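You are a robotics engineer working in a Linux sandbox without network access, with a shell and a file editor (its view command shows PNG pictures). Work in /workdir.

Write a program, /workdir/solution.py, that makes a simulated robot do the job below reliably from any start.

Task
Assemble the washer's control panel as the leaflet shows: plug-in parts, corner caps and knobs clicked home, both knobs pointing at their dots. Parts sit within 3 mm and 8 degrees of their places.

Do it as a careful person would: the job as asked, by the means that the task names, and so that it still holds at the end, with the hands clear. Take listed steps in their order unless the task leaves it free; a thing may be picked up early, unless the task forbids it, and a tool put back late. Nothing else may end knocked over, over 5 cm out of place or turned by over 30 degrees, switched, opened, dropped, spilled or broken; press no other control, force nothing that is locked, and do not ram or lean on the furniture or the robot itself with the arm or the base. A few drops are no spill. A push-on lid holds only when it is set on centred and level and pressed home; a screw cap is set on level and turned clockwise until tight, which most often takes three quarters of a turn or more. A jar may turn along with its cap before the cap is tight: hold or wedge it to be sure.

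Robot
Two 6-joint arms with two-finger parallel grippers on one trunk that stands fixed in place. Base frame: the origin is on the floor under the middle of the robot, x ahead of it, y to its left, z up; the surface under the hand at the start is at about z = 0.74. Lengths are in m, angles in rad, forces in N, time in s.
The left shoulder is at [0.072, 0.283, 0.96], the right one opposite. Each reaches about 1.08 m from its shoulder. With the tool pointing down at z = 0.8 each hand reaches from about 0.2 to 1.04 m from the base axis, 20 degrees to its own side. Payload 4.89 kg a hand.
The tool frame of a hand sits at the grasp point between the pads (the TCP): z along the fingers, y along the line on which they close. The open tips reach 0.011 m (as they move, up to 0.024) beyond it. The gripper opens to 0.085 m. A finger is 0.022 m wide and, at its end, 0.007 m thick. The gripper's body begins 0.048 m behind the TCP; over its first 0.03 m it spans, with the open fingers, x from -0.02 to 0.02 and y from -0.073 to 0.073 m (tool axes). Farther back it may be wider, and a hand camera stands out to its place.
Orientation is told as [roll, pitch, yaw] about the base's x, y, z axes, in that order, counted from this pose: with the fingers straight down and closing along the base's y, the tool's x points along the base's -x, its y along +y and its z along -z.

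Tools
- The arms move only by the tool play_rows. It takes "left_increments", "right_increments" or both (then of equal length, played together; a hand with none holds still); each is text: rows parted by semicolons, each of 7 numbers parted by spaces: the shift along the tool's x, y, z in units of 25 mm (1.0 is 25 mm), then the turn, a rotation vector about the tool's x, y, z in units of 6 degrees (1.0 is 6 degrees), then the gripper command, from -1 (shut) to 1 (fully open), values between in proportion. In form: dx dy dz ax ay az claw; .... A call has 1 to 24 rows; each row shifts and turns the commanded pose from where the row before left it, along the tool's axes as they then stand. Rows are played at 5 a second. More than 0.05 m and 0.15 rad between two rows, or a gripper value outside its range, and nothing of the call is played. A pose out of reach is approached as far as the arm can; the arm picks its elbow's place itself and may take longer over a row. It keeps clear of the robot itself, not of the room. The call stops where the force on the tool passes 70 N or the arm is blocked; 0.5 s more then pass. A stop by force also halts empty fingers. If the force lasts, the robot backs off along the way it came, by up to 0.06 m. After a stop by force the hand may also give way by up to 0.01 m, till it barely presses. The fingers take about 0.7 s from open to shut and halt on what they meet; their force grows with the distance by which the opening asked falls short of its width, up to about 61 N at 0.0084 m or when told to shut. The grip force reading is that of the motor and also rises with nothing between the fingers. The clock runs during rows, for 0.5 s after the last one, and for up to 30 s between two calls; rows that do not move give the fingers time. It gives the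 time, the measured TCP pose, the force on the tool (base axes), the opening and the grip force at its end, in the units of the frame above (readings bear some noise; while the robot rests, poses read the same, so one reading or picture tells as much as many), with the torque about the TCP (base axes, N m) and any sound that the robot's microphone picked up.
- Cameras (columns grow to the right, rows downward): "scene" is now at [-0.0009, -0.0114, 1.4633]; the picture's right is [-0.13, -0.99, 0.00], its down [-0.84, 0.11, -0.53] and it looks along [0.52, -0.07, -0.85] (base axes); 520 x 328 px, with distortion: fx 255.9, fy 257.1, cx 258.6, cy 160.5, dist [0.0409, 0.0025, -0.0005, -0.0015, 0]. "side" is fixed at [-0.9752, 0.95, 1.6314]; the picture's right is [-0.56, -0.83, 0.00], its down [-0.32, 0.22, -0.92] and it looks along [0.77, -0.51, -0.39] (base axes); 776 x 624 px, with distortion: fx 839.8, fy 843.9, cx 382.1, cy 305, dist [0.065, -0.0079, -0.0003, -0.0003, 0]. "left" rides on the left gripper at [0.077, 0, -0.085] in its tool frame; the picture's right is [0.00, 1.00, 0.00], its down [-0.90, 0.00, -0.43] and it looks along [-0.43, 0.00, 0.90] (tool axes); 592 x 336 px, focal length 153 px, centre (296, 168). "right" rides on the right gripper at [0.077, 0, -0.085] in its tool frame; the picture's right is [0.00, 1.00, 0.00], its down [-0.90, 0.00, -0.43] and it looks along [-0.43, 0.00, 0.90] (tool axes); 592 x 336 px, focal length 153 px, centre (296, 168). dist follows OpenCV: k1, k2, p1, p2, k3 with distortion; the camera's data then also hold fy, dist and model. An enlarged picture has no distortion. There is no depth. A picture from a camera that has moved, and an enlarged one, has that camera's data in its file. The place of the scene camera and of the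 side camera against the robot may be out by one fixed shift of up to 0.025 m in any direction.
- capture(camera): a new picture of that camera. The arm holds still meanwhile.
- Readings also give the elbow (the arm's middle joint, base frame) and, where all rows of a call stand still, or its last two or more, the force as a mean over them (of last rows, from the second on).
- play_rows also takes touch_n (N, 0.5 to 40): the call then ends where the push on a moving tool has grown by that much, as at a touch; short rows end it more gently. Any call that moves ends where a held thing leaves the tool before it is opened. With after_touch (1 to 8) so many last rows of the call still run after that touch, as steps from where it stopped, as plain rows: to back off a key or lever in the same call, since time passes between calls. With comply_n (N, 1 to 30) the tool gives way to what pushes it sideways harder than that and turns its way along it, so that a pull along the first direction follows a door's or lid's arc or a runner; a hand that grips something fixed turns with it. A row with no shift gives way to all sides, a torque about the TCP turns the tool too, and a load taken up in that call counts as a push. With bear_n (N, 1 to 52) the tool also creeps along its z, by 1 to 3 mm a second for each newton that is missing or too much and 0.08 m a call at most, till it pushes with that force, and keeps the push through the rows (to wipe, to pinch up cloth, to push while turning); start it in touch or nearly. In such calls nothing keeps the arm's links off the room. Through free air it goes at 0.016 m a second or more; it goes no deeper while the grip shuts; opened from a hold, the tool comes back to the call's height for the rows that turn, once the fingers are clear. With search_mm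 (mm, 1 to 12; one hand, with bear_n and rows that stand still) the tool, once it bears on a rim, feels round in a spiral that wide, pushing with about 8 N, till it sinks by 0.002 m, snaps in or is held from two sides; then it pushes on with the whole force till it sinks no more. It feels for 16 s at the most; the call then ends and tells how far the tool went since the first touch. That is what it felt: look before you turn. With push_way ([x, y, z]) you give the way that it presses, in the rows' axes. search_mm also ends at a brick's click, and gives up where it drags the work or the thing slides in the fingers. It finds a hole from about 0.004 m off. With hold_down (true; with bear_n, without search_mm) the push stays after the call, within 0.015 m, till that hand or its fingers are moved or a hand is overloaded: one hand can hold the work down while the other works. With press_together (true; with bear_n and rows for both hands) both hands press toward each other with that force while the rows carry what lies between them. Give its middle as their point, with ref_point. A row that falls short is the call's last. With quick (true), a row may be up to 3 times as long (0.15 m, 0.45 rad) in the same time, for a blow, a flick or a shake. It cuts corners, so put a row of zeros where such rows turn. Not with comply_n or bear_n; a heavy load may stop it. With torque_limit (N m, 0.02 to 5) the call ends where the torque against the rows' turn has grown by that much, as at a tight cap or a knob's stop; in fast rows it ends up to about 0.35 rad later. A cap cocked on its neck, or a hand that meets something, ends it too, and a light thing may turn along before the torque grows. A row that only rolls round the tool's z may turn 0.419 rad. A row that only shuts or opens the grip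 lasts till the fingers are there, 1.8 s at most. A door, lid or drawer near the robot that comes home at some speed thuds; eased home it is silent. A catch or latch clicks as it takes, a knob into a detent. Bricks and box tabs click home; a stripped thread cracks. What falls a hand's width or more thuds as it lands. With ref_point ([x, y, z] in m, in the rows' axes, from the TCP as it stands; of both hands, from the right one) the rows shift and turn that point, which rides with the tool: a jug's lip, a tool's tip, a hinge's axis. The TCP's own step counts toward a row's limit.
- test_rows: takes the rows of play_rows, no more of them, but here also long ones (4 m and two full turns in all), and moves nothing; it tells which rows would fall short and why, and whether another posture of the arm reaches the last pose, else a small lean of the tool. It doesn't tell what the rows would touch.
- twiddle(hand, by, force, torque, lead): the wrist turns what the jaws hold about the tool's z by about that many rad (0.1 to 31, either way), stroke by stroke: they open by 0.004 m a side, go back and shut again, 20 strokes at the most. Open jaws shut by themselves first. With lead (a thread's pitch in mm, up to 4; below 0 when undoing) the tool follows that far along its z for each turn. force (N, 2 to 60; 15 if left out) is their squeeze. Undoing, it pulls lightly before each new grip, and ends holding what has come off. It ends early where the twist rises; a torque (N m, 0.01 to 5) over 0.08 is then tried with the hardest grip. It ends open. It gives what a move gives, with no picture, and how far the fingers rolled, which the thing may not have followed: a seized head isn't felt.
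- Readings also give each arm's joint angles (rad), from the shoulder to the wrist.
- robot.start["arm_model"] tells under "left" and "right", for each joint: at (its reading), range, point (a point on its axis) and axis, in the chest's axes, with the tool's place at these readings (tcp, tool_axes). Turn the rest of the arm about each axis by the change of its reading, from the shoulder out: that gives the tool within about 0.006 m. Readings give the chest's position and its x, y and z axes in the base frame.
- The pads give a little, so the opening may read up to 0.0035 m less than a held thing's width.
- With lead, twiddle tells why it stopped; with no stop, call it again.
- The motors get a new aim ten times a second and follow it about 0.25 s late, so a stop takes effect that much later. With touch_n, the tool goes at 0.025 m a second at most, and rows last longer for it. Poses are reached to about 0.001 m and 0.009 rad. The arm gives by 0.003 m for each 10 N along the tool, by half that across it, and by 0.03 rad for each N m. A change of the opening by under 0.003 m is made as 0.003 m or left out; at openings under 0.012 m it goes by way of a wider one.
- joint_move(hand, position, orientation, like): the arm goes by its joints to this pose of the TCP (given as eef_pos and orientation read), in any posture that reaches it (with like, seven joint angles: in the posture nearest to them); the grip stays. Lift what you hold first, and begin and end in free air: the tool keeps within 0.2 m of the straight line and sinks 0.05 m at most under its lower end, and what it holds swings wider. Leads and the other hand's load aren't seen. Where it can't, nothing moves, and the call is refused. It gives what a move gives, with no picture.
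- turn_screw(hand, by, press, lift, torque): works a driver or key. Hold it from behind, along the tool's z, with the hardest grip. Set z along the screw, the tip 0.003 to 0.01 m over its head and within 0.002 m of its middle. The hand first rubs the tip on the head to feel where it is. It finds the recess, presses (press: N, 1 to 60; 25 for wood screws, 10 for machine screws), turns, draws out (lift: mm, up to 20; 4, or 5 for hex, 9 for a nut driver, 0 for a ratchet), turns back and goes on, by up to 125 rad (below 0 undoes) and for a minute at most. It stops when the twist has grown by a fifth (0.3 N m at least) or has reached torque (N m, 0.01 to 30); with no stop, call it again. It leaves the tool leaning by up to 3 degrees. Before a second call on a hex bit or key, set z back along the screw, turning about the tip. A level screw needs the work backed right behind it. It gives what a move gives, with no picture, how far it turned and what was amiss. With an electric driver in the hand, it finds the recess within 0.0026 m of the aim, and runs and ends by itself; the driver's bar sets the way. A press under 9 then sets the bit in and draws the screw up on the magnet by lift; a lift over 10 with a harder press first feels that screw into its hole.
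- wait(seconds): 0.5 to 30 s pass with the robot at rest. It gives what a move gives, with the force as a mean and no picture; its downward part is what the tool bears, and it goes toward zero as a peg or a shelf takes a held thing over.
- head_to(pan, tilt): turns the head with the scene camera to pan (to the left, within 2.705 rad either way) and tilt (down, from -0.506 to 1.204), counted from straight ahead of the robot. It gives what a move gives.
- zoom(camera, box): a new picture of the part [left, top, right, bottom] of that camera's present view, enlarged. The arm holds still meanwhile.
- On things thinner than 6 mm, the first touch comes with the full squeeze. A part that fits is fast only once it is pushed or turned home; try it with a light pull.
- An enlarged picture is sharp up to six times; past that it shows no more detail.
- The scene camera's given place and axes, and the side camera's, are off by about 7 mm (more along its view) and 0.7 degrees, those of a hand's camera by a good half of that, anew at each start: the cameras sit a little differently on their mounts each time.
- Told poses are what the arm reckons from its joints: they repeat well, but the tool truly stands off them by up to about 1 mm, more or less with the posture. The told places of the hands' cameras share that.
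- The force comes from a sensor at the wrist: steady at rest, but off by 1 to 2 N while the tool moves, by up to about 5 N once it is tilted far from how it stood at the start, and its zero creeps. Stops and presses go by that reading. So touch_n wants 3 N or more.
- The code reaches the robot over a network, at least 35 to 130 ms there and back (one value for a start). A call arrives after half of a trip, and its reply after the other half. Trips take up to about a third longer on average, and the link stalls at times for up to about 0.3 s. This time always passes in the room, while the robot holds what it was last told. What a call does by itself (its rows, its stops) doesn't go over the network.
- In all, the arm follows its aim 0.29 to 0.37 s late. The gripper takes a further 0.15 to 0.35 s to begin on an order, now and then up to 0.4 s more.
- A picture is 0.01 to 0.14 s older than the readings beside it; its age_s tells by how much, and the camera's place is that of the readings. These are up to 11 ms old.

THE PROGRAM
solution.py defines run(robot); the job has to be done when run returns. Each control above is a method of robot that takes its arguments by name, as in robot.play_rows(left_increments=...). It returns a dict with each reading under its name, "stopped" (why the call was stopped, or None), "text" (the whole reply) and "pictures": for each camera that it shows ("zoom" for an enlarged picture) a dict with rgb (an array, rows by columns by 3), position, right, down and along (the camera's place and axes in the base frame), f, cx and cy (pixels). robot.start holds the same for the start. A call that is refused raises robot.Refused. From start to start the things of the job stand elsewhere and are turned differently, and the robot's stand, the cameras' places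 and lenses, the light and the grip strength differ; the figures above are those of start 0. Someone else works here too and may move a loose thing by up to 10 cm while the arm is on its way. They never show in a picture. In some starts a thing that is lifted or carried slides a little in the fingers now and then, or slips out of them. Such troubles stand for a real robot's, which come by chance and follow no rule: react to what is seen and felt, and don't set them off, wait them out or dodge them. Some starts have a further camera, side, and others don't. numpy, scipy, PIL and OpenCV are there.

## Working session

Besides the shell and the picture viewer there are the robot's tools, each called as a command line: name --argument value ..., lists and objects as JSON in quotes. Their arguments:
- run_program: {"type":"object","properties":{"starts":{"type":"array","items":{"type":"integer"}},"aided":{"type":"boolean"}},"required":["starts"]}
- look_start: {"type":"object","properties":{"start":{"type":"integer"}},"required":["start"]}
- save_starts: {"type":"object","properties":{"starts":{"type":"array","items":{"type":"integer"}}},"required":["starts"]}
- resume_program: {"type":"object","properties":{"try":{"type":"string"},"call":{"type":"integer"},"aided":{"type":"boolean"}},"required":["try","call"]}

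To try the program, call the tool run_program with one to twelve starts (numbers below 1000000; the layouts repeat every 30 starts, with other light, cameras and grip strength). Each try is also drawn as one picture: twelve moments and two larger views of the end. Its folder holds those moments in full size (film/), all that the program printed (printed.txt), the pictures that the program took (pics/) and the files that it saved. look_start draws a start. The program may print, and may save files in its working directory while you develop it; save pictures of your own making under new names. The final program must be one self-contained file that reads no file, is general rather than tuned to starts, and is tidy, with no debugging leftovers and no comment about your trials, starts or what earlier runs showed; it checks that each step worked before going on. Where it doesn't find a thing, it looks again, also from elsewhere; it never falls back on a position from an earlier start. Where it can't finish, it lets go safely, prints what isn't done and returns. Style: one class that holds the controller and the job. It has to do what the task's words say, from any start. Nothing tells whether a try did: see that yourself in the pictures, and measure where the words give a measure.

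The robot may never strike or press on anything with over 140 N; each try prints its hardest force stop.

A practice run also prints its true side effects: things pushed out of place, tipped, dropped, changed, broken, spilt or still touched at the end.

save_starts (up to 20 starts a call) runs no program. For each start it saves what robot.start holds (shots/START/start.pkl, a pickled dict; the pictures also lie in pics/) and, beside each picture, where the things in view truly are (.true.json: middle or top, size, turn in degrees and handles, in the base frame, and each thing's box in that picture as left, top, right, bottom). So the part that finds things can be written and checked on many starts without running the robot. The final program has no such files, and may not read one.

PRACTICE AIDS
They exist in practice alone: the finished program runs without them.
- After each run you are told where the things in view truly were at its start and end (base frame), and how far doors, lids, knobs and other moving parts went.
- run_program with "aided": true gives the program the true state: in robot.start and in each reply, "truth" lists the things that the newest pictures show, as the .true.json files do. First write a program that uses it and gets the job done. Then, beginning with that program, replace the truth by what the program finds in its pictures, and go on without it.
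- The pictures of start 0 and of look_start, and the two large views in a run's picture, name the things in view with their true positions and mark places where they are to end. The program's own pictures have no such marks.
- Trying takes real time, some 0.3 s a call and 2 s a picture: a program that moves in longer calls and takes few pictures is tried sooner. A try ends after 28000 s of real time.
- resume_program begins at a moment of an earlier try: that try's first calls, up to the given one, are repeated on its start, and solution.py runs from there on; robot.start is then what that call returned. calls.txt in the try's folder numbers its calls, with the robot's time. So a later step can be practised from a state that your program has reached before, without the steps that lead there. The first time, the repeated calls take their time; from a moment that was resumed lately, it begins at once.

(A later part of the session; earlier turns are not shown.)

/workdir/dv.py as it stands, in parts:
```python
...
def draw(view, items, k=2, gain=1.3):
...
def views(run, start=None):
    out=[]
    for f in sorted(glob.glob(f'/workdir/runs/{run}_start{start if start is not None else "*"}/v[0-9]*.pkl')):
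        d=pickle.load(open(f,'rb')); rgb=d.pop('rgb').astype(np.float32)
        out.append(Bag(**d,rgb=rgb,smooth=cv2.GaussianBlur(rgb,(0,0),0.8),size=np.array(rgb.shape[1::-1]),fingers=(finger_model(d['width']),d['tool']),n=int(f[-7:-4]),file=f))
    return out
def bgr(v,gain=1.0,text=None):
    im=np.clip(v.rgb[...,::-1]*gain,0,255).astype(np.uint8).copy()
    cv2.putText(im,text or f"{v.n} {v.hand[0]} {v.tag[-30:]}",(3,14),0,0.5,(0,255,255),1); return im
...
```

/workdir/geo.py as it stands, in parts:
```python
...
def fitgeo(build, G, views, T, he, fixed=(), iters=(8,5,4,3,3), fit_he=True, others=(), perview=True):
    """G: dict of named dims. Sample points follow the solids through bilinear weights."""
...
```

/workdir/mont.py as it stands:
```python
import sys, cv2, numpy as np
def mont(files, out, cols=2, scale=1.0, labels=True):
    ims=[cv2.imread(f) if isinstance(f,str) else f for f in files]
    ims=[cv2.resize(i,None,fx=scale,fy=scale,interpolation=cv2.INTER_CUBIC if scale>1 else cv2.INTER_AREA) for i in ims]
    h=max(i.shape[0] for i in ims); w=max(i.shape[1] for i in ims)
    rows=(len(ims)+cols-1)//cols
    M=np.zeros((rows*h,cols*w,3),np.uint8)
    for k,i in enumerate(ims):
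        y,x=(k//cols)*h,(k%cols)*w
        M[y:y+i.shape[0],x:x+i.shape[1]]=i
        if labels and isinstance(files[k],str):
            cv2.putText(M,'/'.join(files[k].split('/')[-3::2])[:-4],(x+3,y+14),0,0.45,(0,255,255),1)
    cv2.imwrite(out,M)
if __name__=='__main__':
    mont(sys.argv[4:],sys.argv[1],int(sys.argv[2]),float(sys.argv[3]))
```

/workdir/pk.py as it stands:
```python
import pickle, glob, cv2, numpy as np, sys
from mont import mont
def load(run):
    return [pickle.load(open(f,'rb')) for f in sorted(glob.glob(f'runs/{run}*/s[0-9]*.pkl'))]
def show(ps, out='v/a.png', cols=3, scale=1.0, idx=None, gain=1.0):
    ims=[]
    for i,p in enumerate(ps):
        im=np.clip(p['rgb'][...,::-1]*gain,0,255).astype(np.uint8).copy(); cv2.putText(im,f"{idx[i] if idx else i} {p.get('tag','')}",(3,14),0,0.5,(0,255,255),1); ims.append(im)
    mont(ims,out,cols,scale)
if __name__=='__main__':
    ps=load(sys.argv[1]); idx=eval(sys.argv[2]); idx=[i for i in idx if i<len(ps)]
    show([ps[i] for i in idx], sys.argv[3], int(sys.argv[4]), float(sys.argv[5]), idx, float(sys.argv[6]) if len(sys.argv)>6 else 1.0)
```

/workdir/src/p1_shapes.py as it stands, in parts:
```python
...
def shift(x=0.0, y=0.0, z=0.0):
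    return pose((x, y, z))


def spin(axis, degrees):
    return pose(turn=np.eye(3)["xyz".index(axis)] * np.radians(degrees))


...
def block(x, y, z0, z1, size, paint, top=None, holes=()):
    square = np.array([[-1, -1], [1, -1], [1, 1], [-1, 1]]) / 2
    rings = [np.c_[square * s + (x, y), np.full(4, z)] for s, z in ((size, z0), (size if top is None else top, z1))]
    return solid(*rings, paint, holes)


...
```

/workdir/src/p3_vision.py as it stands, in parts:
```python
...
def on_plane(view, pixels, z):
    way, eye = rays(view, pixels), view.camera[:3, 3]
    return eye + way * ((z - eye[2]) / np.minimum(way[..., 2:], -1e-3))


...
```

run_program --starts '[0,21,23,24,16,11]'

```text
start 0: the program ran to its end; ended at 87 s after 47 calls; force stops 0; side effects: none; picture: runs/008_start0/film.png
truly, at the start (base frame, m): control board middle [0.504, -0.045, 0.768], turned -91.0 degrees; power button middle [0.594, -0.268, 0.756], turned -103.0 degrees; programme button middle [0.602, 0.034, 0.756], turned -78.0 degrees; programme button middle [0.578, -0.373, 0.756], turned -45.0 degrees; programme button middle [0.62, -0.2, 0.756], turned -17.0 degrees; programme button middle [0.527, -0.422, 0.756], turned 124.0 degrees; start button middle [0.427, -0.331, 0.756], turned -76.0 degrees; panel fascia middle [0.341, -0.045, 0.75], turned -95.0 degrees; motor relay middle [0.61, 0.086, 0.748], turned 37.0 degrees; pump relay middle [0.471, 0.145, 0.748], turned -48.0 degrees; valve relay middle [0.294, 0.195, 0.748], turned -111.0 degrees; fuse carrier middle [0.582, 0.283, 0.745], turned -140.0 degrees; display module middle [0.582, 0.216, 0.752], turned 115.0 degrees; round buzzer middle [0.673, 0.228, 0.749], turned -39.0 degrees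; corner cap middle [0.651, 0.023, 0.748], turned 37.0 degrees; corner cap middle [0.495, 0.195, 0.748], turned 87.0 degrees
truly, at the end (base frame, m): control board middle [0.504, -0.045, 0.768], turned -91.0 degrees; power button middle [0.594, -0.268, 0.756], turned -103.0 degrees; programme button middle [0.602, 0.034, 0.756], turned -78.0 degrees; programme button middle [0.578, -0.373, 0.756], turned -45.0 degrees; programme button middle [0.62, -0.2, 0.756], turned -17.0 degrees; programme button middle [0.527, -0.422, 0.756], turned 124.0 degrees; start button middle [0.427, -0.331, 0.756], turned -76.0 degrees; panel fascia middle [0.341, -0.045, 0.75], turned -95.0 degrees; motor relay middle [0.61, 0.086, 0.748], turned 37.0 degrees; pump relay middle [0.471, 0.145, 0.748], turned -48.0 degrees; valve relay middle [0.294, 0.195, 0.748], turned -111.0 degrees; fuse carrier middle [0.582, 0.283, 0.745], turned -140.0 degrees; display module middle [0.582, 0.216, 0.752], turned 115.0 degrees; round buzzer middle [0.673, 0.228, 0.749], turned -39.0 degrees; corner cap middle [0.651, 0.023, 0.748], turned 37.0 degrees; corner cap middle [0.495, 0.195, 0.748], turned 87.0 degrees
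board [499.6 -41.8 740. ] [ -0.   -0.  -90.7] 4.5
-150 0 0.72649294 1463
-75 0 0.7548077 1253
0 0 0.7895356 1511
0 -20 0.7975794 1472
75 0 0.75335246 1238
150 0 0.68376887 1565
[ 3.45 -2.41  0.    0.    0.    4.37 -1.37 -0.8  -0.06 -8.23 -0.48 -5.65] 0.3858135530481185
[ 0.    0.06  0.    0.    0.   -0.36 -0.11 -0.2  -0.09 -1.09  0.24  0.51] 0.36290026990061663
[-0.    0.01  0.    0.    0.   -0.65 -0.04 -0.04 -0.02 -0.19 -0.07  0.71] 0.35045974385987066
right board [503.  -44.2 740. ] [ -0.   -0.  -90.5] mount [-1.5 -1.  -0.2] [-0.5 -0.  -0.3] 24.6
-150 0 0.6533832 1551
-75 0 0.7188256 1283
0 0 0.73219 1510
0 -20 0.7082565 1563
75 0 0.7427968 1251
150 0 0.683796 1549
[-0.76  0.2   0.    0.    0.   -3.05 -2.01 -1.01  7.17  4.78 -0.96 -1.43] 0.6118891297541511
[ 0.02 -0.    0.    0.    0.    1.25 -0.27 -0.45 -0.07 -2.03  1.3  -0.9 ] 0.6079760955484969
[-0.01 -0.01  0.    0.    0.    0.26 -0.08  0.01  0.04  0.1   0.37 -0.17] 0.6156347178917919
left board [502.3 -44.  740. ] [ -0.   -0.  -90.6] mount [-2.4 -1.5  7.1] [ 0.2  0.  -0.1] 71.0
86.6

start 21: the program ran to its end; ended at 88 s after 47 calls; force stops 0; side effects: none; picture: runs/008_start21/film.png
truly, at the start (base frame, m): control board middle [0.52, -0.05, 0.768], turned -90.0 degrees; power button middle [0.657, -0.051, 0.756], turned -86.0 degrees; programme button middle [0.41, -0.36, 0.756], turned -83.0 degrees; programme button middle [0.589, -0.39, 0.756], turned -147.0 degrees; programme button middle [0.576, -0.235, 0.756], turned -80.0 degrees; programme button middle [0.657, -0.133, 0.756], turned -70.0 degrees; start button middle [0.495, -0.45, 0.756], turned -83.0 degrees; panel fascia middle [0.342, -0.047, 0.75], turned -94.0 degrees; motor relay middle [0.619, 0.103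, 0.748], turned -1.0 degrees; pump relay middle [0.544, 0.222, 0.748], turned -168.0 degrees; valve relay middle [0.477, 0.363, 0.748], turned -179.0 degrees; fuse carrier middle [0.462, 0.213, 0.745], turned -64.0 degrees; display module middle [0.645, 0.259, 0.752], turned -66.0 degrees; round buzzer middle [0.627, 0.17, 0.749], turned 114.0 degrees; corner cap middle [0.63, 0.062, 0.748], turned -118.0 degrees; corner cap middle [0.334, 0.288, 0.748], turned -81.0 degrees
truly, at the end (base frame, m): control board middle [0.52, -0.05, 0.768], turned -90.0 degrees; power button middle [0.657, -0.051, 0.756], turned -86.0 degrees; programme button middle [0.41, -0.36, 0.756], turned -83.0 degrees; programme button middle [0.589, -0.39, 0.756], turned -147.0 degrees; programme button middle [0.576, -0.235, 0.756], turned -80.0 degrees; programme button middle [0.657, -0.133, 0.756], turned -70.0 degrees; start button middle [0.495, -0.45, 0.756], turned -83.0 degrees; panel fascia middle [0.342, -0.047, 0.75], turned -94.0 degrees; motor relay middle [0.619, 0.103, 0.748], turned -1.0 degrees; pump relay middle [0.544, 0.222, 0.748], turned -168.0 degrees; valve relay middle [0.477, 0.363, 0.748], turned -179.0 degrees; fuse carrier middle [0.462, 0.213, 0.745], turned -64.0 degrees; display module middle [0.645, 0.259, 0.752], turned -66.0 degrees; round buzzer middle [0.627, 0.17, 0.749], turned 114.0 degrees; corner cap middle [0.63, 0.062, 0.748], turned -118.0 degrees; corner cap middle [0.334, 0.288, 0.748], turned -81.0 degrees
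board [518.  -52.1 740. ] [ -0.   -0.  -90.2] 5.0
-150 0 0.711799 1491
-75 0 0.776791 1258
0 0 0.7746255 1540
0 -20 0.7910465 1511
75 0 0.74976563 1265
150 0 0.6977549 1557
[ 1.88  2.58  0.    0.    0.    4.99  1.94 -3.35  2.75 -8.71  3.   -4.15] 0.35016090157598934
[ 0.    0.05  0.    0.    0.   -0.91  0.   -0.1  -0.05 -0.59 -0.2   0.88] 0.3390108884547416
[-0.    0.01  0.    0.    0.   -0.66  0.05  0.02  0.01  0.07 -0.35  0.53] 0.3411775683850439
right board [519.9 -49.4 740. ] [  0.   0. -90.] mount [ 2.  -3.4  2.7] [-0.5  0.1 -0.2] 25.3
-150 0 0.71854126 1475
-75 0 0.75644535 1250
0 0 0.77662516 1546
0 -20 0.77663803 1510
75 0 0.7712661 1257
150 0 0.71052945 1573
[ 0.2   0.66  0.    0.    0.    2.25  2.76 -2.25  1.24  5.1   1.61 -2.97] 0.3381763873280945
[ 0.01  0.04  0.    0.    0.   -1.13 -0.06 -0.21 -0.08 -1.08 -0.13  1.15] 0.33149801564675185
[ 0.    0.02  0.    0.    0.   -0.52  0.    0.   -0.01 -0.03 -0.15  0.45] 0.3236622658062358
left board [520.1 -48.7 740. ] [  0.    0.  -89.9] mount [ 2.7 -2.5  1.1] [ 0.2  0.1 -0.1] 72.3
88.0

start 23: the program ran to its end; ended at 102 s after 54 calls; force stops 0; side effects: none; picture: runs/008_start23/film.png
truly, at the start (base frame, m): control board middle [0.821, -0.059, 0.768], turned -89.0 degrees; power button middle [0.921, -0.146, 0.756], turned 56.0 degrees; programme button middle [0.829, -0.387, 0.756], turned -178.0 degrees; programme button middle [0.763, -0.388, 0.756], turned 138.0 degrees; programme button middle [0.813, -0.302, 0.756], turned -121.0 degrees; programme button middle [0.715, -0.416, 0.756], turned 176.0 degrees; start button middle [0.62, -0.35, 0.756], turned 100.0 degrees; panel fascia middle [0.667, -0.074, 0.75], turned -89.0 degrees; motor relay middle [0.655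, 0.347, 0.748], turned -87.0 degrees; pump relay middle [0.893, 0.385, 0.748], turned -14.0 degrees; valve relay middle [0.946, 0.012, 0.748], turned 118.0 degrees; fuse carrier middle [0.863, 0.187, 0.745], turned 12.0 degrees; display module middle [0.597, 0.213, 0.752], turned -4.0 degrees; round buzzer middle [0.969, 0.131, 0.749], turned 71.0 degrees; corner cap middle [0.783, 0.118, 0.748], turned -44.0 degrees; corner cap middle [0.781, 0.218, 0.748], turned 42.0 degrees
truly, at the end (base frame, m): control board middle [0.821, -0.059, 0.768], turned -89.0 degrees; power button middle [0.921, -0.146, 0.756], turned 56.0 degrees; programme button middle [0.829, -0.387, 0.756], turned -178.0 degrees; programme button middle [0.763, -0.388, 0.756], turned 138.0 degrees; programme button middle [0.813, -0.302, 0.756], turned -121.0 degrees; programme button middle [0.715, -0.416, 0.756], turned 176.0 degrees; start button middle [0.62, -0.35, 0.756], turned 100.0 degrees; panel fascia middle [0.667, -0.074, 0.75], turned -89.0 degrees; motor relay middle [0.655, 0.347, 0.748], turned -87.0 degrees; pump relay middle [0.893, 0.385, 0.748], turned -14.0 degrees; valve relay middle [0.946, 0.012, 0.748], turned 118.0 degrees; fuse carrier middle [0.863, 0.187, 0.745], turned 12.0 degrees; display module middle [0.597, 0.213, 0.752], turned -4.0 degrees; round buzzer middle [0.969, 0.131, 0.749], turned 71.0 degrees; corner cap middle [0.783, 0.118, 0.748], turned -44.0 degrees; corner cap middle [0.781, 0.218, 0.748], turned 42.0 degrees
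board [822.5 -59.8 740. ] [  0.    0.  -88.9] 18.8
-150 0 0.71845233 1491
-75 0 0.7947003 1212
0 0 0.78619033 1486
0 -20 0.84152347 1386
75 0 0.7627108 1202
150 0 0.7265876 1489
[-1.42  1.78  0.    0.    0.   -6.41 -0.2  -1.37 -6.68 -1.91  1.92  7.03] 0.29833716130306875
[ 0.01  0.03  0.    0.    0.    0.66 -0.05 -0.31 -0.05 -1.15  0.33 -0.67] 0.27384932053995537
[-0.01  0.01  0.    0.    0.   -0.1  -0.   -0.09 -0.02 -0.36 -0.01  0.1 ] 0.27451977275357603
right board [821.1 -58.  740. ] [  0.    0.  -89.2] mount [-0.2 -1.8 -6.8] [-0.2  0.1  0.4] 40.3
-150 0 0.68404436 1504
-75 0 0.7048125 858
0 0 0.78273934 1080
0 -20 0.8188656 1429
75 0 0.7606136 1222
150 0 0.7218254 1558
[ 0.2   0.55  0.    0.    0.   -1.14 -0.32  1.03 -0.99  1.96 -1.05  3.17] 0.3411898518698575
[ 0.05  0.06  0.    0.    0.    0.79 -0.16 -0.06  0.03 -0.09  0.69 -0.63] 0.33730322489955833
[-0.01  0.01  0.    0.    0.   -0.34  0.03  0.04  0.04  0.16 -0.16  0.26] 0.3311084417120464
left board [821.3 -57.4 740. ] [  0.    0.  -89.2] mount [-0.5  1.  -0.9] [ 0.1 -0.   0.2] 86.9
102.1

start 24: the program ran to its end; ended at 93 s after 48 calls; force stops 0; side effects: none; picture: runs/008_start24/film.png
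truly, at the start (base frame, m): control board middle [0.562, 0.018, 0.768], turned 91.0 degrees; power button middle [0.334, -0.16, 0.756], turned 36.0 degrees; programme button middle [0.63, -0.222, 0.756], turned -6.0 degrees; programme button middle [0.653, -0.098, 0.756], turned 147.0 degrees; programme button middle [0.699, -0.292, 0.756], turned 32.0 degrees; programme button middle [0.385, -0.26, 0.756], turned -43.0 degrees; start button middle [0.653, -0.281, 0.756], turned 154.0 degrees; panel fascia middle [0.392, 0.048, 0.75], turned -76.0 degrees; motor relay middle [0.648, 0.314, 0.748], turned 163.0 degrees; pump relay middle [0.52, 0.349, 0.748], turned -17.0 degrees; valve relay middle [0.529, 0.42, 0.748], turned -14.0 degrees; fuse carrier middle [0.409, 0.336, 0.745], turned 67.0 degrees; display module middle [0.578, 0.307, 0.752], turned 136.0 degrees; round buzzer middle [0.605, 0.415, 0.749], turned -145.0 degrees; corner cap middle [0.425, 0.279, 0.748], turned 167.0 degrees; corner cap middle [0.495, 0.284, 0.748], turned -160.0 degrees
truly, at the end (base frame, m): control board middle [0.562, 0.018, 0.768], turned 91.0 degrees; power button middle [0.334, -0.16, 0.756], turned 36.0 degrees; programme button middle [0.63, -0.222, 0.756], turned -6.0 degrees; programme button middle [0.653, -0.098, 0.756], turned 147.0 degrees; programme button middle [0.699, -0.292, 0.756], turned 32.0 degrees; programme button middle [0.385, -0.26, 0.756], turned -43.0 degrees; start button middle [0.653, -0.281, 0.756], turned 154.0 degrees; panel fascia middle [0.392, 0.048, 0.75], turned -76.0 degrees; motor relay middle [0.648, 0.314, 0.748], turned 163.0 degrees; pump relay middle [0.52, 0.349, 0.748], turned -17.0 degrees; valve relay middle [0.529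, 0.42, 0.748], turned -14.0 degrees; fuse carrier middle [0.409, 0.336, 0.745], turned 67.0 degrees; display module middle [0.578, 0.307, 0.752], turned 136.0 degrees; round buzzer middle [0.605, 0.415, 0.749], turned -145.0 degrees; corner cap middle [0.425, 0.279, 0.748], turned 167.0 degrees; corner cap middle [0.495, 0.284, 0.748], turned -160.0 degrees
board [563.3  17.  740. ] [ 0.   0.  90.5] 4.6
-150 0 0.7310806 1372
-75 0 0.76342696 1230
0 0 0.7604428 1526
0 -20 0.77268904 1431
75 0 0.7632962 1235
150 0 0.7573621 1469
[-1.53  0.67  0.    0.    0.   -4.15  0.29 -1.81 -6.41 -2.07 -4.27  3.34] 0.4282582714686512
[-0.01 -0.02  0.    0.    0.   -1.01 -0.01 -0.42 -0.13 -1.81 -0.12  0.87] 0.42422291551923064
[-0.   -0.01  0.    0.    0.    0.45 -0.03  0.04  0.03  0.14  0.22 -0.34] 0.4175587830281041
right board [561.7  17.7 740. ] [ 0.   0.  90.3] mount [ 0.3 -2.2 -6.5] [-0.2 -0.2  0.2] 25.9
-150 0 0.7403834 1483
-75 0 0.78314966 1257
0 0 0.7561685 1574
0 -20 0.74441975 1542
75 0 0.7876198 1255
150 0 0.7747328 1536
[ 0.5   0.14  0.    0.    0.   -2.23 -0.69 -0.84  0.76  1.48 -5.67  3.87] 0.4259225682394735
[-0.02 -0.03  0.    0.    0.    1.33 -0.08 -0.28 -0.03 -1.37  0.67 -1.24] 0.416729150675196
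[-0.   -0.    0.    0.    0.    0.29 -0.02  0.02  0.04  0.1   0.17 -0.32] 0.40877073846427325
left board [562.2  17.8 740. ] [ 0.   0.  90.2] mount [-0.8 -1.1  0.8] [ 0.  -0.3  0.1] 75.1
92.7

start 16: the program ran to its end; ended at 91 s after 49 calls; force stops 0; side effects: none; picture: runs/008_start16/film.png
truly, at the start (base frame, m): control board middle [0.505, 0.07, 0.768], turned -91.0 degrees; power button middle [0.604, 0.011, 0.756], turned -97.0 degrees; programme button middle [0.417, -0.205, 0.756], turned 102.0 degrees; programme button middle [0.283, -0.111, 0.756], turned 51.0 degrees; programme button middle [0.604, -0.07, 0.756], turned 41.0 degrees; programme button middle [0.375, -0.204, 0.756], turned -102.0 degrees; start button middle [0.547, -0.312, 0.756], turned -55.0 degrees; panel fascia middle [0.362, 0.144, 0.75], turned -83.0 degrees; motor relay middle [0.6, 0.125, 0.748], turned -74.0 degrees; pump relay middle [0.591, 0.167, 0.748], turned 16.0 degrees; valve relay middle [0.572, 0.442, 0.748], turned 58.0 degrees; fuse carrier middle [0.247, 0.264, 0.745], turned 103.0 degrees; display module middle [0.731, 0.418, 0.752], turned -130.0 degrees; round buzzer middle [0.314, 0.449, 0.749], turned -73.0 degrees; corner cap middle [0.538, 0.308, 0.748], turned 116.0 degrees; corner cap middle [0.415, 0.346, 0.748], turned -149.0 degrees
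truly, at the end (base frame, m): control board middle [0.505, 0.07, 0.768], turned -91.0 degrees; power button middle [0.604, 0.011, 0.756], turned -97.0 degrees; programme button middle [0.417, -0.205, 0.756], turned 102.0 degrees; programme button middle [0.283, -0.111, 0.756], turned 51.0 degrees; programme button middle [0.604, -0.07, 0.756], turned 41.0 degrees; programme button middle [0.375, -0.204, 0.756], turned -102.0 degrees; start button middle [0.547, -0.312, 0.756], turned -55.0 degrees; panel fascia middle [0.362, 0.144, 0.75], turned -83.0 degrees; motor relay middle [0.6, 0.125, 0.748], turned -74.0 degrees; pump relay middle [0.591, 0.167, 0.748], turned 16.0 degrees; valve relay middle [0.572, 0.442, 0.748], turned 58.0 degrees; fuse carrier middle [0.247, 0.264, 0.745], turned 103.0 degrees; display module middle [0.731, 0.418, 0.752], turned -130.0 degrees; round buzzer middle [0.314, 0.449, 0.749], turned -73.0 degrees; corner cap middle [0.538, 0.308, 0.748], turned 116.0 degrees; corner cap middle [0.415, 0.346, 0.748], turned -149.0 degrees
board [504.5  71.3 740. ] [ -0.   -0.  -90.9] 4.7
-150 0 0.7180784 1459
-75 0 0.7879517 1252
0 0 0.77194196 1482
0 -20 0.8074535 1471
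75 0 0.7811088 1224
150 0 0.70421445 1547
[ 1.34 -1.93  0.    0.    0.    7.87 -0.44  3.29  1.43  4.4   1.58 -8.35] 0.32456097123667393
[ 0.    0.03  0.    0.    0.   -2.09  0.03 -0.32 -0.08 -1.24 -0.78  2.07] 0.3024992665291912
[-0.    0.    0.    0.    0.   -1.14  0.05 -0.03 -0.   -0.1  -0.51  1.01] 0.29923136645729187
right board [505.9  69.4 740. ] [ -0.   -0.  -90.7] mount [-0.4  2.9  1.3] [ 0.2  0.  -0.3] 25.3
-150 0 0.7015214 1520
-75 0 0.7498853 1219
0 0 0.7598748 1486
0 -20 0.8094642 1397
75 0 0.76315904 1198
150 0 0.69472545 1519
[-0.15 -1.87  0.    0.    0.   -4.23  0.95 -0.63 -6.58 -3.59 -8.11  0.75] 0.41851104590769606
[ 0.05  0.03  0.    0.    0.    3.14 -0.39 -0.36 -0.11 -1.51  2.12 -2.53] 0.41486028786984824
[-0.    0.    0.    0.    0.   -0.15 -0.09 -0.03 -0.   -0.1   0.27  0.27] 0.40600720950352664
left board [505.8  67.5 740. ] [ -0.   -0.  -90.7] mount [ 0.5 -1.  -6.7] [-0.3 -0.3 -0.1] 74.8
90.7

start 11: the program ran to its end; ended at 92 s after 47 calls; force stops 0; side effects: none; picture: runs/008_start11/film.png
truly, at the start (base frame, m): control board middle [0.67, -0.1, 0.768], turned -90.0 degrees; power button middle [0.79, -0.149, 0.756], turned -24.0 degrees; programme button middle [0.625, -0.421, 0.756], turned -168.0 degrees; programme button middle [0.681, -0.293, 0.756], turned -4.0 degrees; programme button middle [0.721, -0.399, 0.756], turned 109.0 degrees; programme button middle [0.735, -0.45, 0.756], turned -53.0 degrees; start button middle [0.581, -0.36, 0.756], turned 153.0 degrees; panel fascia middle [0.505, -0.076, 0.75], turned -97.0 degrees; motor relay middle [0.718, 0.208, 0.748], turned -39.0 degrees; pump relay middle [0.786, 0.236, 0.748], turned 114.0 degrees; valve relay middle [0.574, 0.324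, 0.748], turned 30.0 degrees; fuse carrier middle [0.669, 0.291, 0.745], turned -74.0 degrees; display module middle [0.653, 0.372, 0.752], turned -55.0 degrees; corner cap middle [0.724, 0.121, 0.748], turned -75.0 degrees; corner cap middle [0.631, 0.118, 0.748], turned 117.0 degrees; corner cap middle [0.442, 0.135, 0.748], turned 160.0 degrees
truly, at the end (base frame, m): control board middle [0.67, -0.1, 0.768], turned -90.0 degrees; power button middle [0.79, -0.149, 0.756], turned -24.0 degrees; programme button middle [0.625, -0.421, 0.756], turned -168.0 degrees; programme button middle [0.681, -0.293, 0.756], turned -4.0 degrees; programme button middle [0.721, -0.399, 0.756], turned 109.0 degrees; programme button middle [0.735, -0.45, 0.756], turned -53.0 degrees; start button middle [0.581, -0.36, 0.756], turned 153.0 degrees; panel fascia middle [0.505, -0.076, 0.75], turned -97.0 degrees; motor relay middle [0.718, 0.208, 0.748], turned -39.0 degrees; pump relay middle [0.786, 0.236, 0.748], turned 114.0 degrees; valve relay middle [0.574, 0.324, 0.748], turned 30.0 degrees; fuse carrier middle [0.669, 0.291, 0.745], turned -74.0 degrees; display module middle [0.653, 0.372, 0.752], turned -55.0 degrees; round buzzer middle [0.794, 0.005, 0.749], turned 119.0 degrees; corner cap middle [0.724, 0.121, 0.748], turned -75.0 degrees; corner cap middle [0.631, 0.118, 0.748], turned 117.0 degrees
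board [ 671.8 -102.1  740. ] [  0.    0.  -89.8] 5.0
-150 0 0.713327 1577
-75 0 0.76768976 1244
0 0 0.74208415 1566
0 -20 0.7612113 1539
75 0 0.7470375 1253
150 0 0.6868583 1486
[-1.36  1.87  0.    0.    0.   -5.39  2.41 -3.    2.9  -3.89 -1.63  4.61] 0.4644996903870948
[ 0.    0.02  0.    0.    0.    2.23 -0.18 -0.24 -0.06 -1.12  1.21 -1.95] 0.4521119482461923
[ 0.    0.01  0.    0.    0.    0.26 -0.09  0.03  0.04  0.2   0.33 -0.11] 0.446638814708835
right board [ 670.4 -100.2  740. ] [  0.    0.  -89.9] mount [ 2.1 -3.2  2.9] [-0.3 -0.   0.1] 27.1
-150 0 0.67278486 1534
-75 0 0.7406692 1229
0 0 0.7399361 1480
0 -20 0.7668237 1450
75 0 0.7496956 1240
150 0 0.7172661 1573
[-0.73  1.34  0.    0.    0.    4.4   2.27  1.9   0.37 -0.88 -5.76  0.66] 0.5481440365139649
[ 0.03  0.02  0.    0.    0.    2.12 -0.22 -0.36 -0.08 -1.42  1.28 -1.7 ] 0.5586528334159099
[-0.    0.02  0.    0.    0.   -0.34 -0.07  0.11  0.06  0.53  0.17  0.38] 0.568575139350034
left board [669.7 -98.8 740. ] [  0.    0.  -89.6] mount [2.  1.7 0.4] [-0.1 -0.2 -0. ] 76.1
92.1
```

```bash
cd /workdir && python3 - <<'E'
from dv import *
ims=[]
for s in (21,24,23):
    V=views('008',s); L=[v for v in V if v.tag.endswith('/run') and 'calib' not in v.tag]
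    print(s,len(V),[v.n for v in L], V[0].tag, V[-1].tag, V[-1].f, V[-1].size)
    ims+=[bgr(v) for v in L]
mont(ims,'v/a.png',4,0.8)
E
```

```text
21 21 [7, 8, 9, 10, 17, 18, 19, 20] <module>/run/find_board _run_code/<module>/run 267.3 [592 336]
24 21 [7, 8, 9, 10, 17, 18, 19, 20] <module>/run/find_board _run_code/<module>/run 267.3 [592 336]
23 23 [9, 10, 11, 12, 19, 20, 21, 22] <module>/run/find_board _run_code/<module>/run 267.3 [592 336]
```

View /workdir/v/a.png

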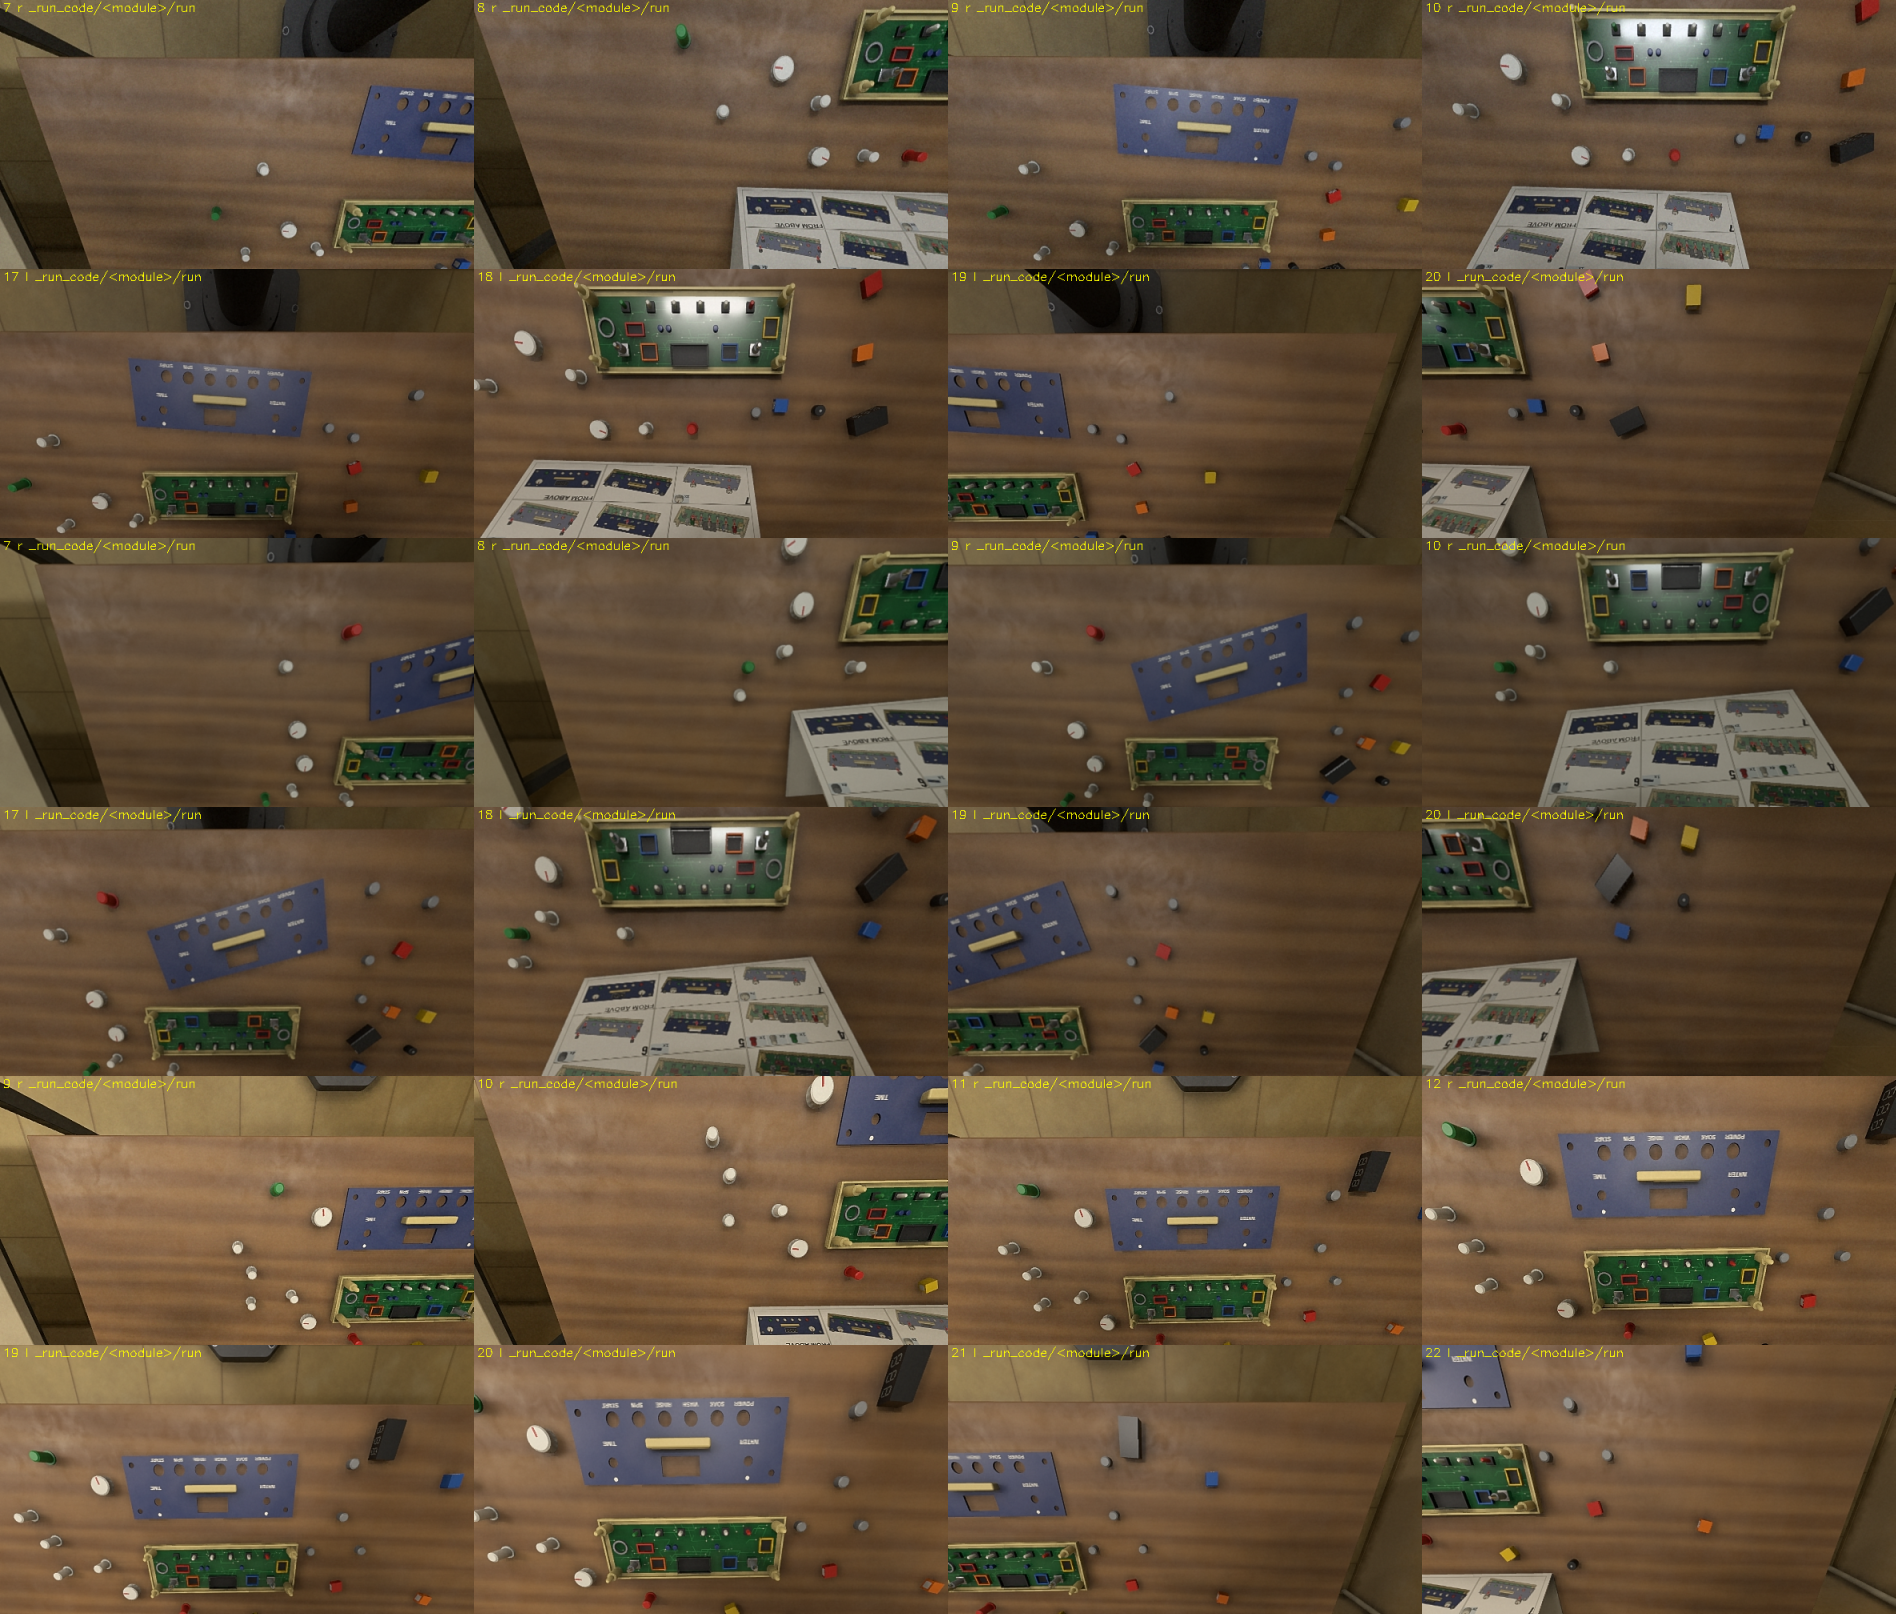

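```bash
cd /workdir && ls runs/008_start21/pics | head -5; cat > t4.py <<'E'
from dv import *
from geo import fitgeo
import inspect; print(inspect.getsource(fitgeo))
E
python3 t4.py; python3 - <<'E'
import os; os.chdir('/workdir')
import sys; sys.path.insert(0,'.')
from dv import *
ims=[]
for s in (21,24,16):
    V=views('008',s); ims+=[bgr(V[i],1.3) for i in (0,1,2,5,6,11)]
mont(ims,'v/a.png',3,0.9)
E
```

```text
000_left.json
000_left.png
000_right.json
000_right.png
000_scene.json
def fitgeo(build, G, views, T, he, fixed=(), iters=(8,5,4,3,3), fit_he=True, others=(), perview=True):
    """G: dict of named dims. Sample points follow the solids through bilinear weights."""
    names=[k for k in G if k not in fixed]
    def allb(m): return [b for body in m for b in (body,*body.holes)]
    def verts(m): return np.vstack([np.vstack([b.lower,b.upper]) for b in allb(m)])
    dv=np.zeros((len(views),3))
    for reach in iters:
        m=build(G); V0=verts(m)
        dV=[]
        for n in names:
            g=dict(G); g[n]+=0.01; dV.append((verts(build(g))-V0)/0.01)
        dV=np.array(dV)
        I=[];J=[];o=0
        for b in allb(m):
            K=len(b.lower); r=np.arange(K)
            I+=[o+r,o+K+r,o+r]; J+=[o+(r+1)%K,o+K+(r+1)%K,o+K+r]; o+=2*K
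        I=np.concatenate(I);J=np.concatenate(J); A=V0[I];B=V0[J]
        sets=[]
        for i,v in enumerate(views):
            v.camera=shift(*dv[i])@v.told@pose(he[:3],he[3:6]); e=outline(v,m,T,others,4.0)
            if len(e.points)<5: continue
            match(e,T,reach); e.i=i
            t=np.clip(np.einsum('nkc,kc->nk',e.points[:,None]-A,B-A)/((B-A)**2).sum(1),0,1)
            d=np.linalg.norm(A+t[...,None]*(B-A)-e.points[:,None],axis=2); k=d.argmin(1); t=t[np.arange(len(k)),k]
            e.dP=dV[:,I[k]]*(1-t)[:,None]+dV[:,J[k]]*t[:,None]; e.P0=e.points.copy(); sets.append(e)
        n=len(names)
        def res(x):
            out=[]
            for e in sets:
                e.points=e.P0+np.einsum('g,gnc->nc',x[:n],e.dP); h=he+x[n+6:n+12]
                out.append(misses(e,nudged(T,x[n:n+6]),shift(*(dv[e.i]+x[n+12+3*e.i:n+15+3*e.i]))@e.view.told@pose(h[:3],h[3:])))
            return np.concatenate(out)
        w=np.concatenate([e.weight for e in sets])
        lee=np.r_[np.full(n,1.0),0.01,0.01,0.002 if fit_he else 0,0.01*fit_he,0.01*fit_he,0.1,np.array([.003]*3+[.005]*3)*fit_he,np.full(3*len(views),1e-5 if perview else 0)]
        x=solve(res,w,lee,reach/2.5); r=res(x)
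        G=dict(G); 
        for i,k in enumerate(names): G[k]+=x[i]
        T=nudged(T,x[n:n+6]); he=he+x[n+6:n+12]; dv+=x[n+12:].reshape(-1,3)
        print(reach,len(r),'share',np.mean((abs(r)<1.3)*w).round(3),'med',np.median(abs(r[w>0.5])).round(3))
    for i,v in enumerate(views): v.camera=shift(*dv[i])@v.told@pose(he[:3],he[3:6])
    print({k:round(float(v),2) for k,v in G.items()}); print(np.round(T[:3,3],4),np.degrees(turn_of(T)).round(2),np.round(he*1000,2))
    return G,T,he
```

View /workdir/v/a.png

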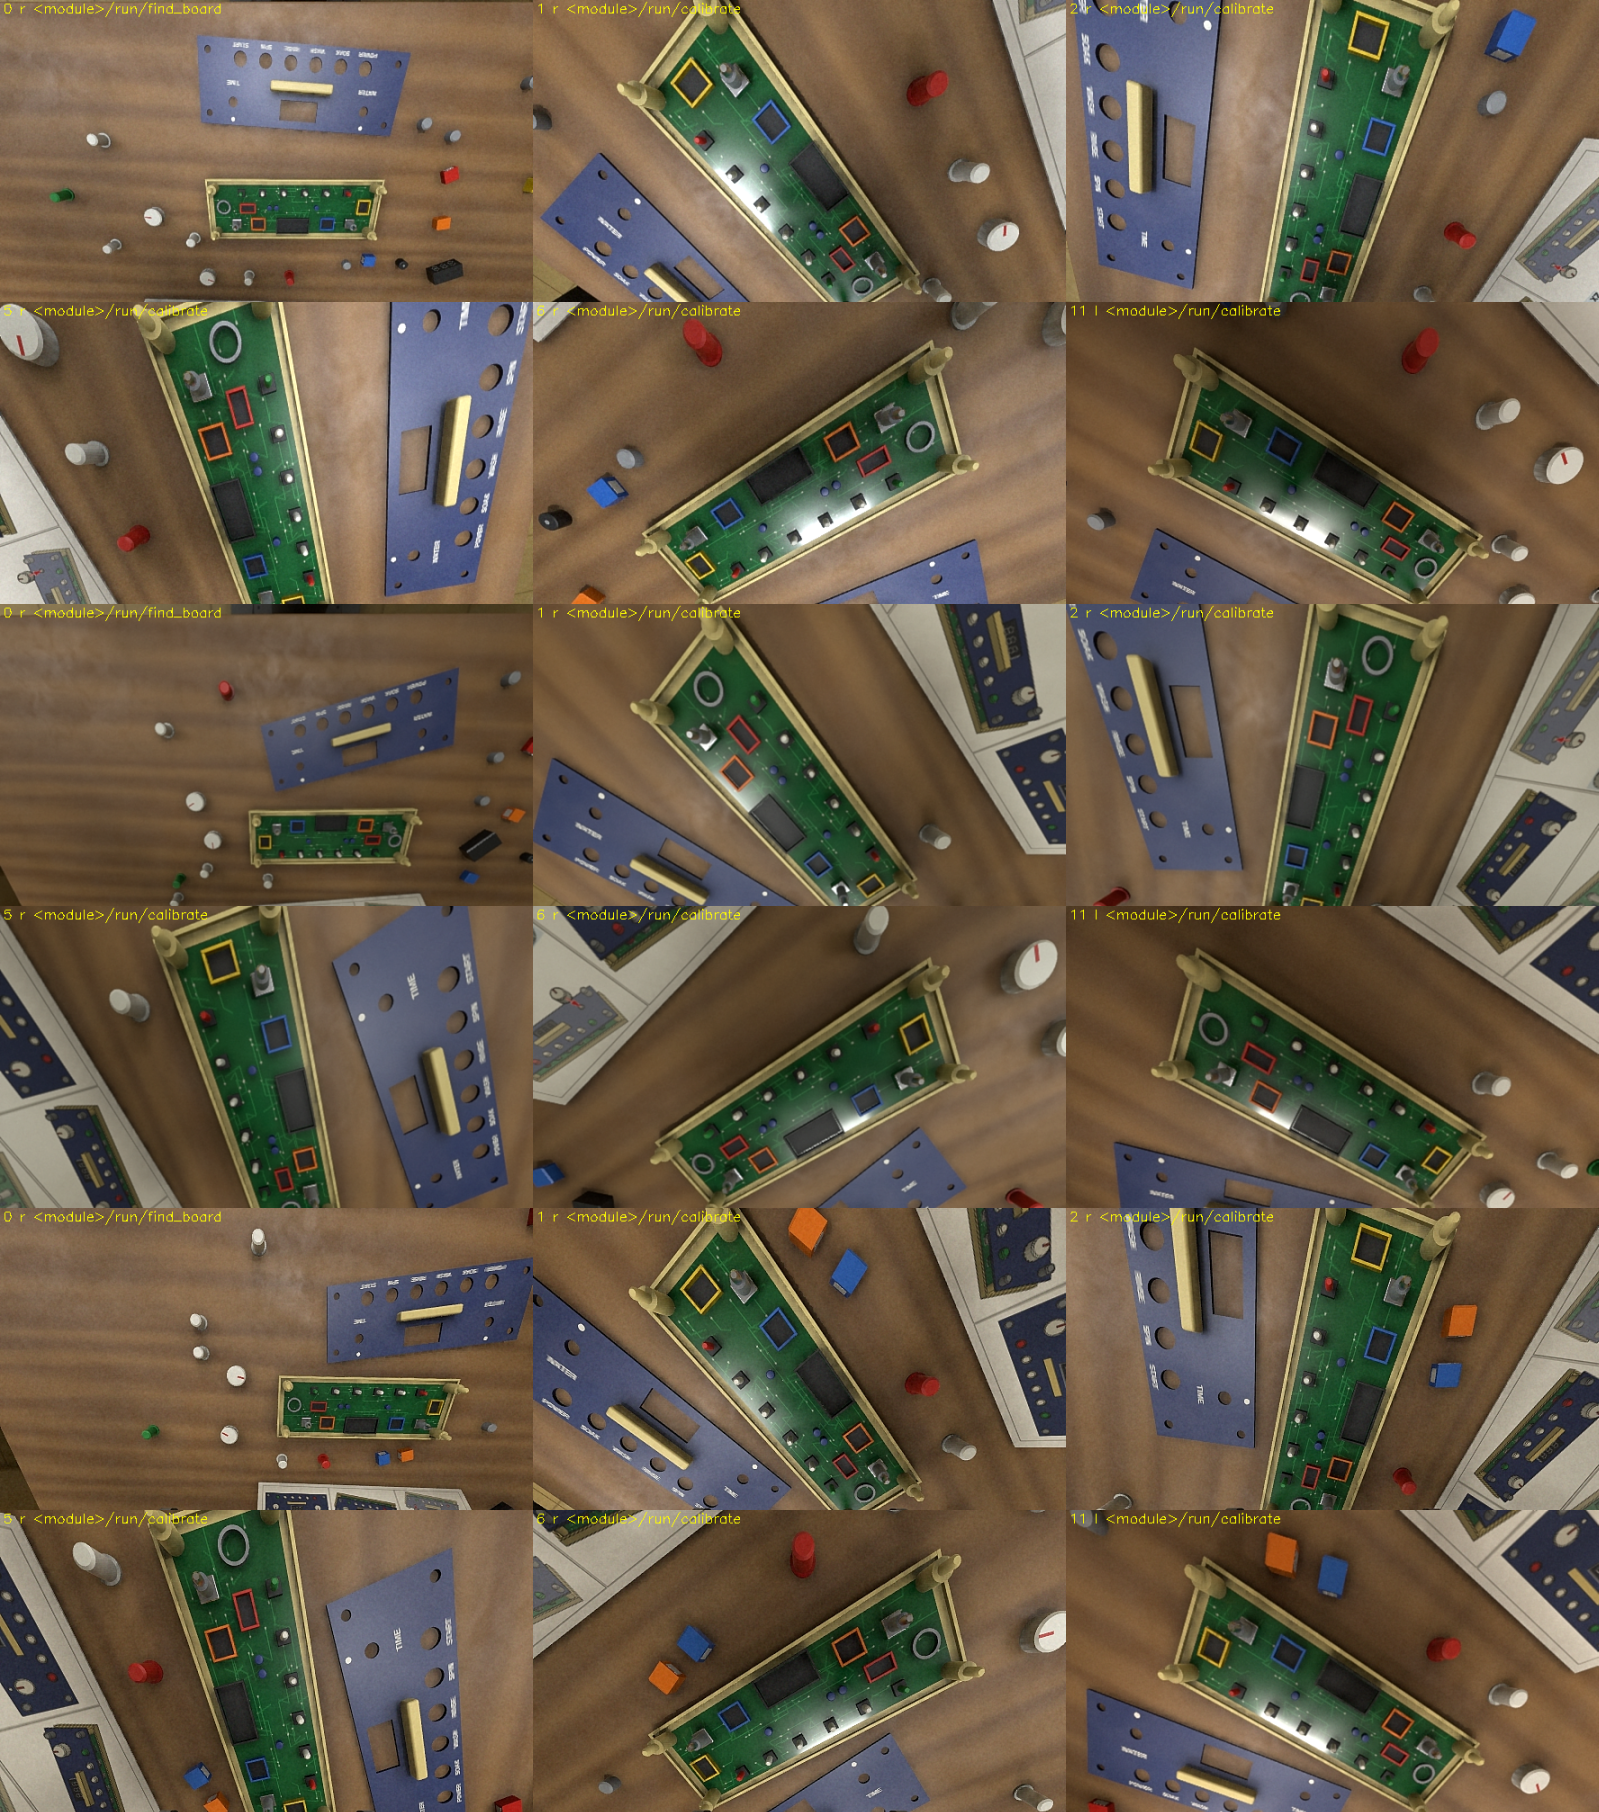

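```bash
cd /workdir && cat > t4.py <<'E'
from dv import *
from geo import fitgeo
def build(g):
    g=Bag(**g); return [block(0,g.D/2,0,g.H,(g.W,g.D),'white',(g.W,2))]
out=[]
for s,idx,near,(a,b) in ((21,(8,10,18,20,2,5),10,((1513-1422,186),(1730-1422,193))),(24,(8,10,18,20,1,2,5),10,((1567-1422,710-538),(1794-1422,689-538)))):
    V=views('008',s); v=V[near]
    P=on_plane(v,np.array([a,b])/0.8,0.74); print(P,np.linalg.norm(P[0]-P[1]))
    d=P[0]-P[1]; T=shift(*P.mean(0))@spin('z',np.degrees(np.arctan2(d[1],d[0])))
    vs=[V[i] for i in idx]
    for v in vs: v.told=v.camera
    G=dict(D=250,H=265,W=np.linalg.norm(d)*1000)
    G,T,_=fitgeo(build,G,vs,T,np.zeros(6),iters=(25,20,15,10,6,4),fit_he=False,perview=False)
    out+=[draw(v,[(build(G),T,())],0.8) for v in vs[:4]]
mont(out,'v/a.png',4)
for s in (0,5,11):
    d=pickle.load(open(f'shots/{s}/start.pkl','rb')); print(d['pictures'].keys())
E
python3 t4.py
```

```text
[[ 0.71518599 -0.35993109  0.74      ]
 [ 0.7275828   0.06357299  0.74      ]] 0.42368548334588935
25 630 share 0.408 med 1.6
20 615 share 0.511 med 1.248
15 615 share 0.6 med 1.001
10 614 share 0.708 med 0.735
6 616 share 0.74 med 0.496
4 620 share 0.74 med 0.42
{'D': 269.47, 'H': 246.18, 'W': 421.01}
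[ 0.7207 -0.1475  0.74  ] [ -0.    -0.   -91.63] [0. 0. 0. 0. 0. 0.]
[[ 0.72699094 -0.19348301  0.74      ]
 [ 0.69164384  0.23358405  0.74      ]] 0.4285273552293924
25 884 share 0.692 med 0.765
20 859 share 0.712 med 0.802
15 863 share 0.718 med 0.798
10 859 share 0.744 med 0.757
6 862 share 0.743 med 0.75
4 862 share 0.768 med 0.662
{'D': 274.07, 'H': 244.21, 'W': 421.2}
[0.709  0.0178 0.74  ] [  0.     0.   -85.12] [0. 0. 0. 0. 0. 0.]
dict_keys(['scene', 'right', 'left', 'side'])
dict_keys(['scene', 'right', 'left'])
dict_keys(['scene', 'right', 'left'])
```

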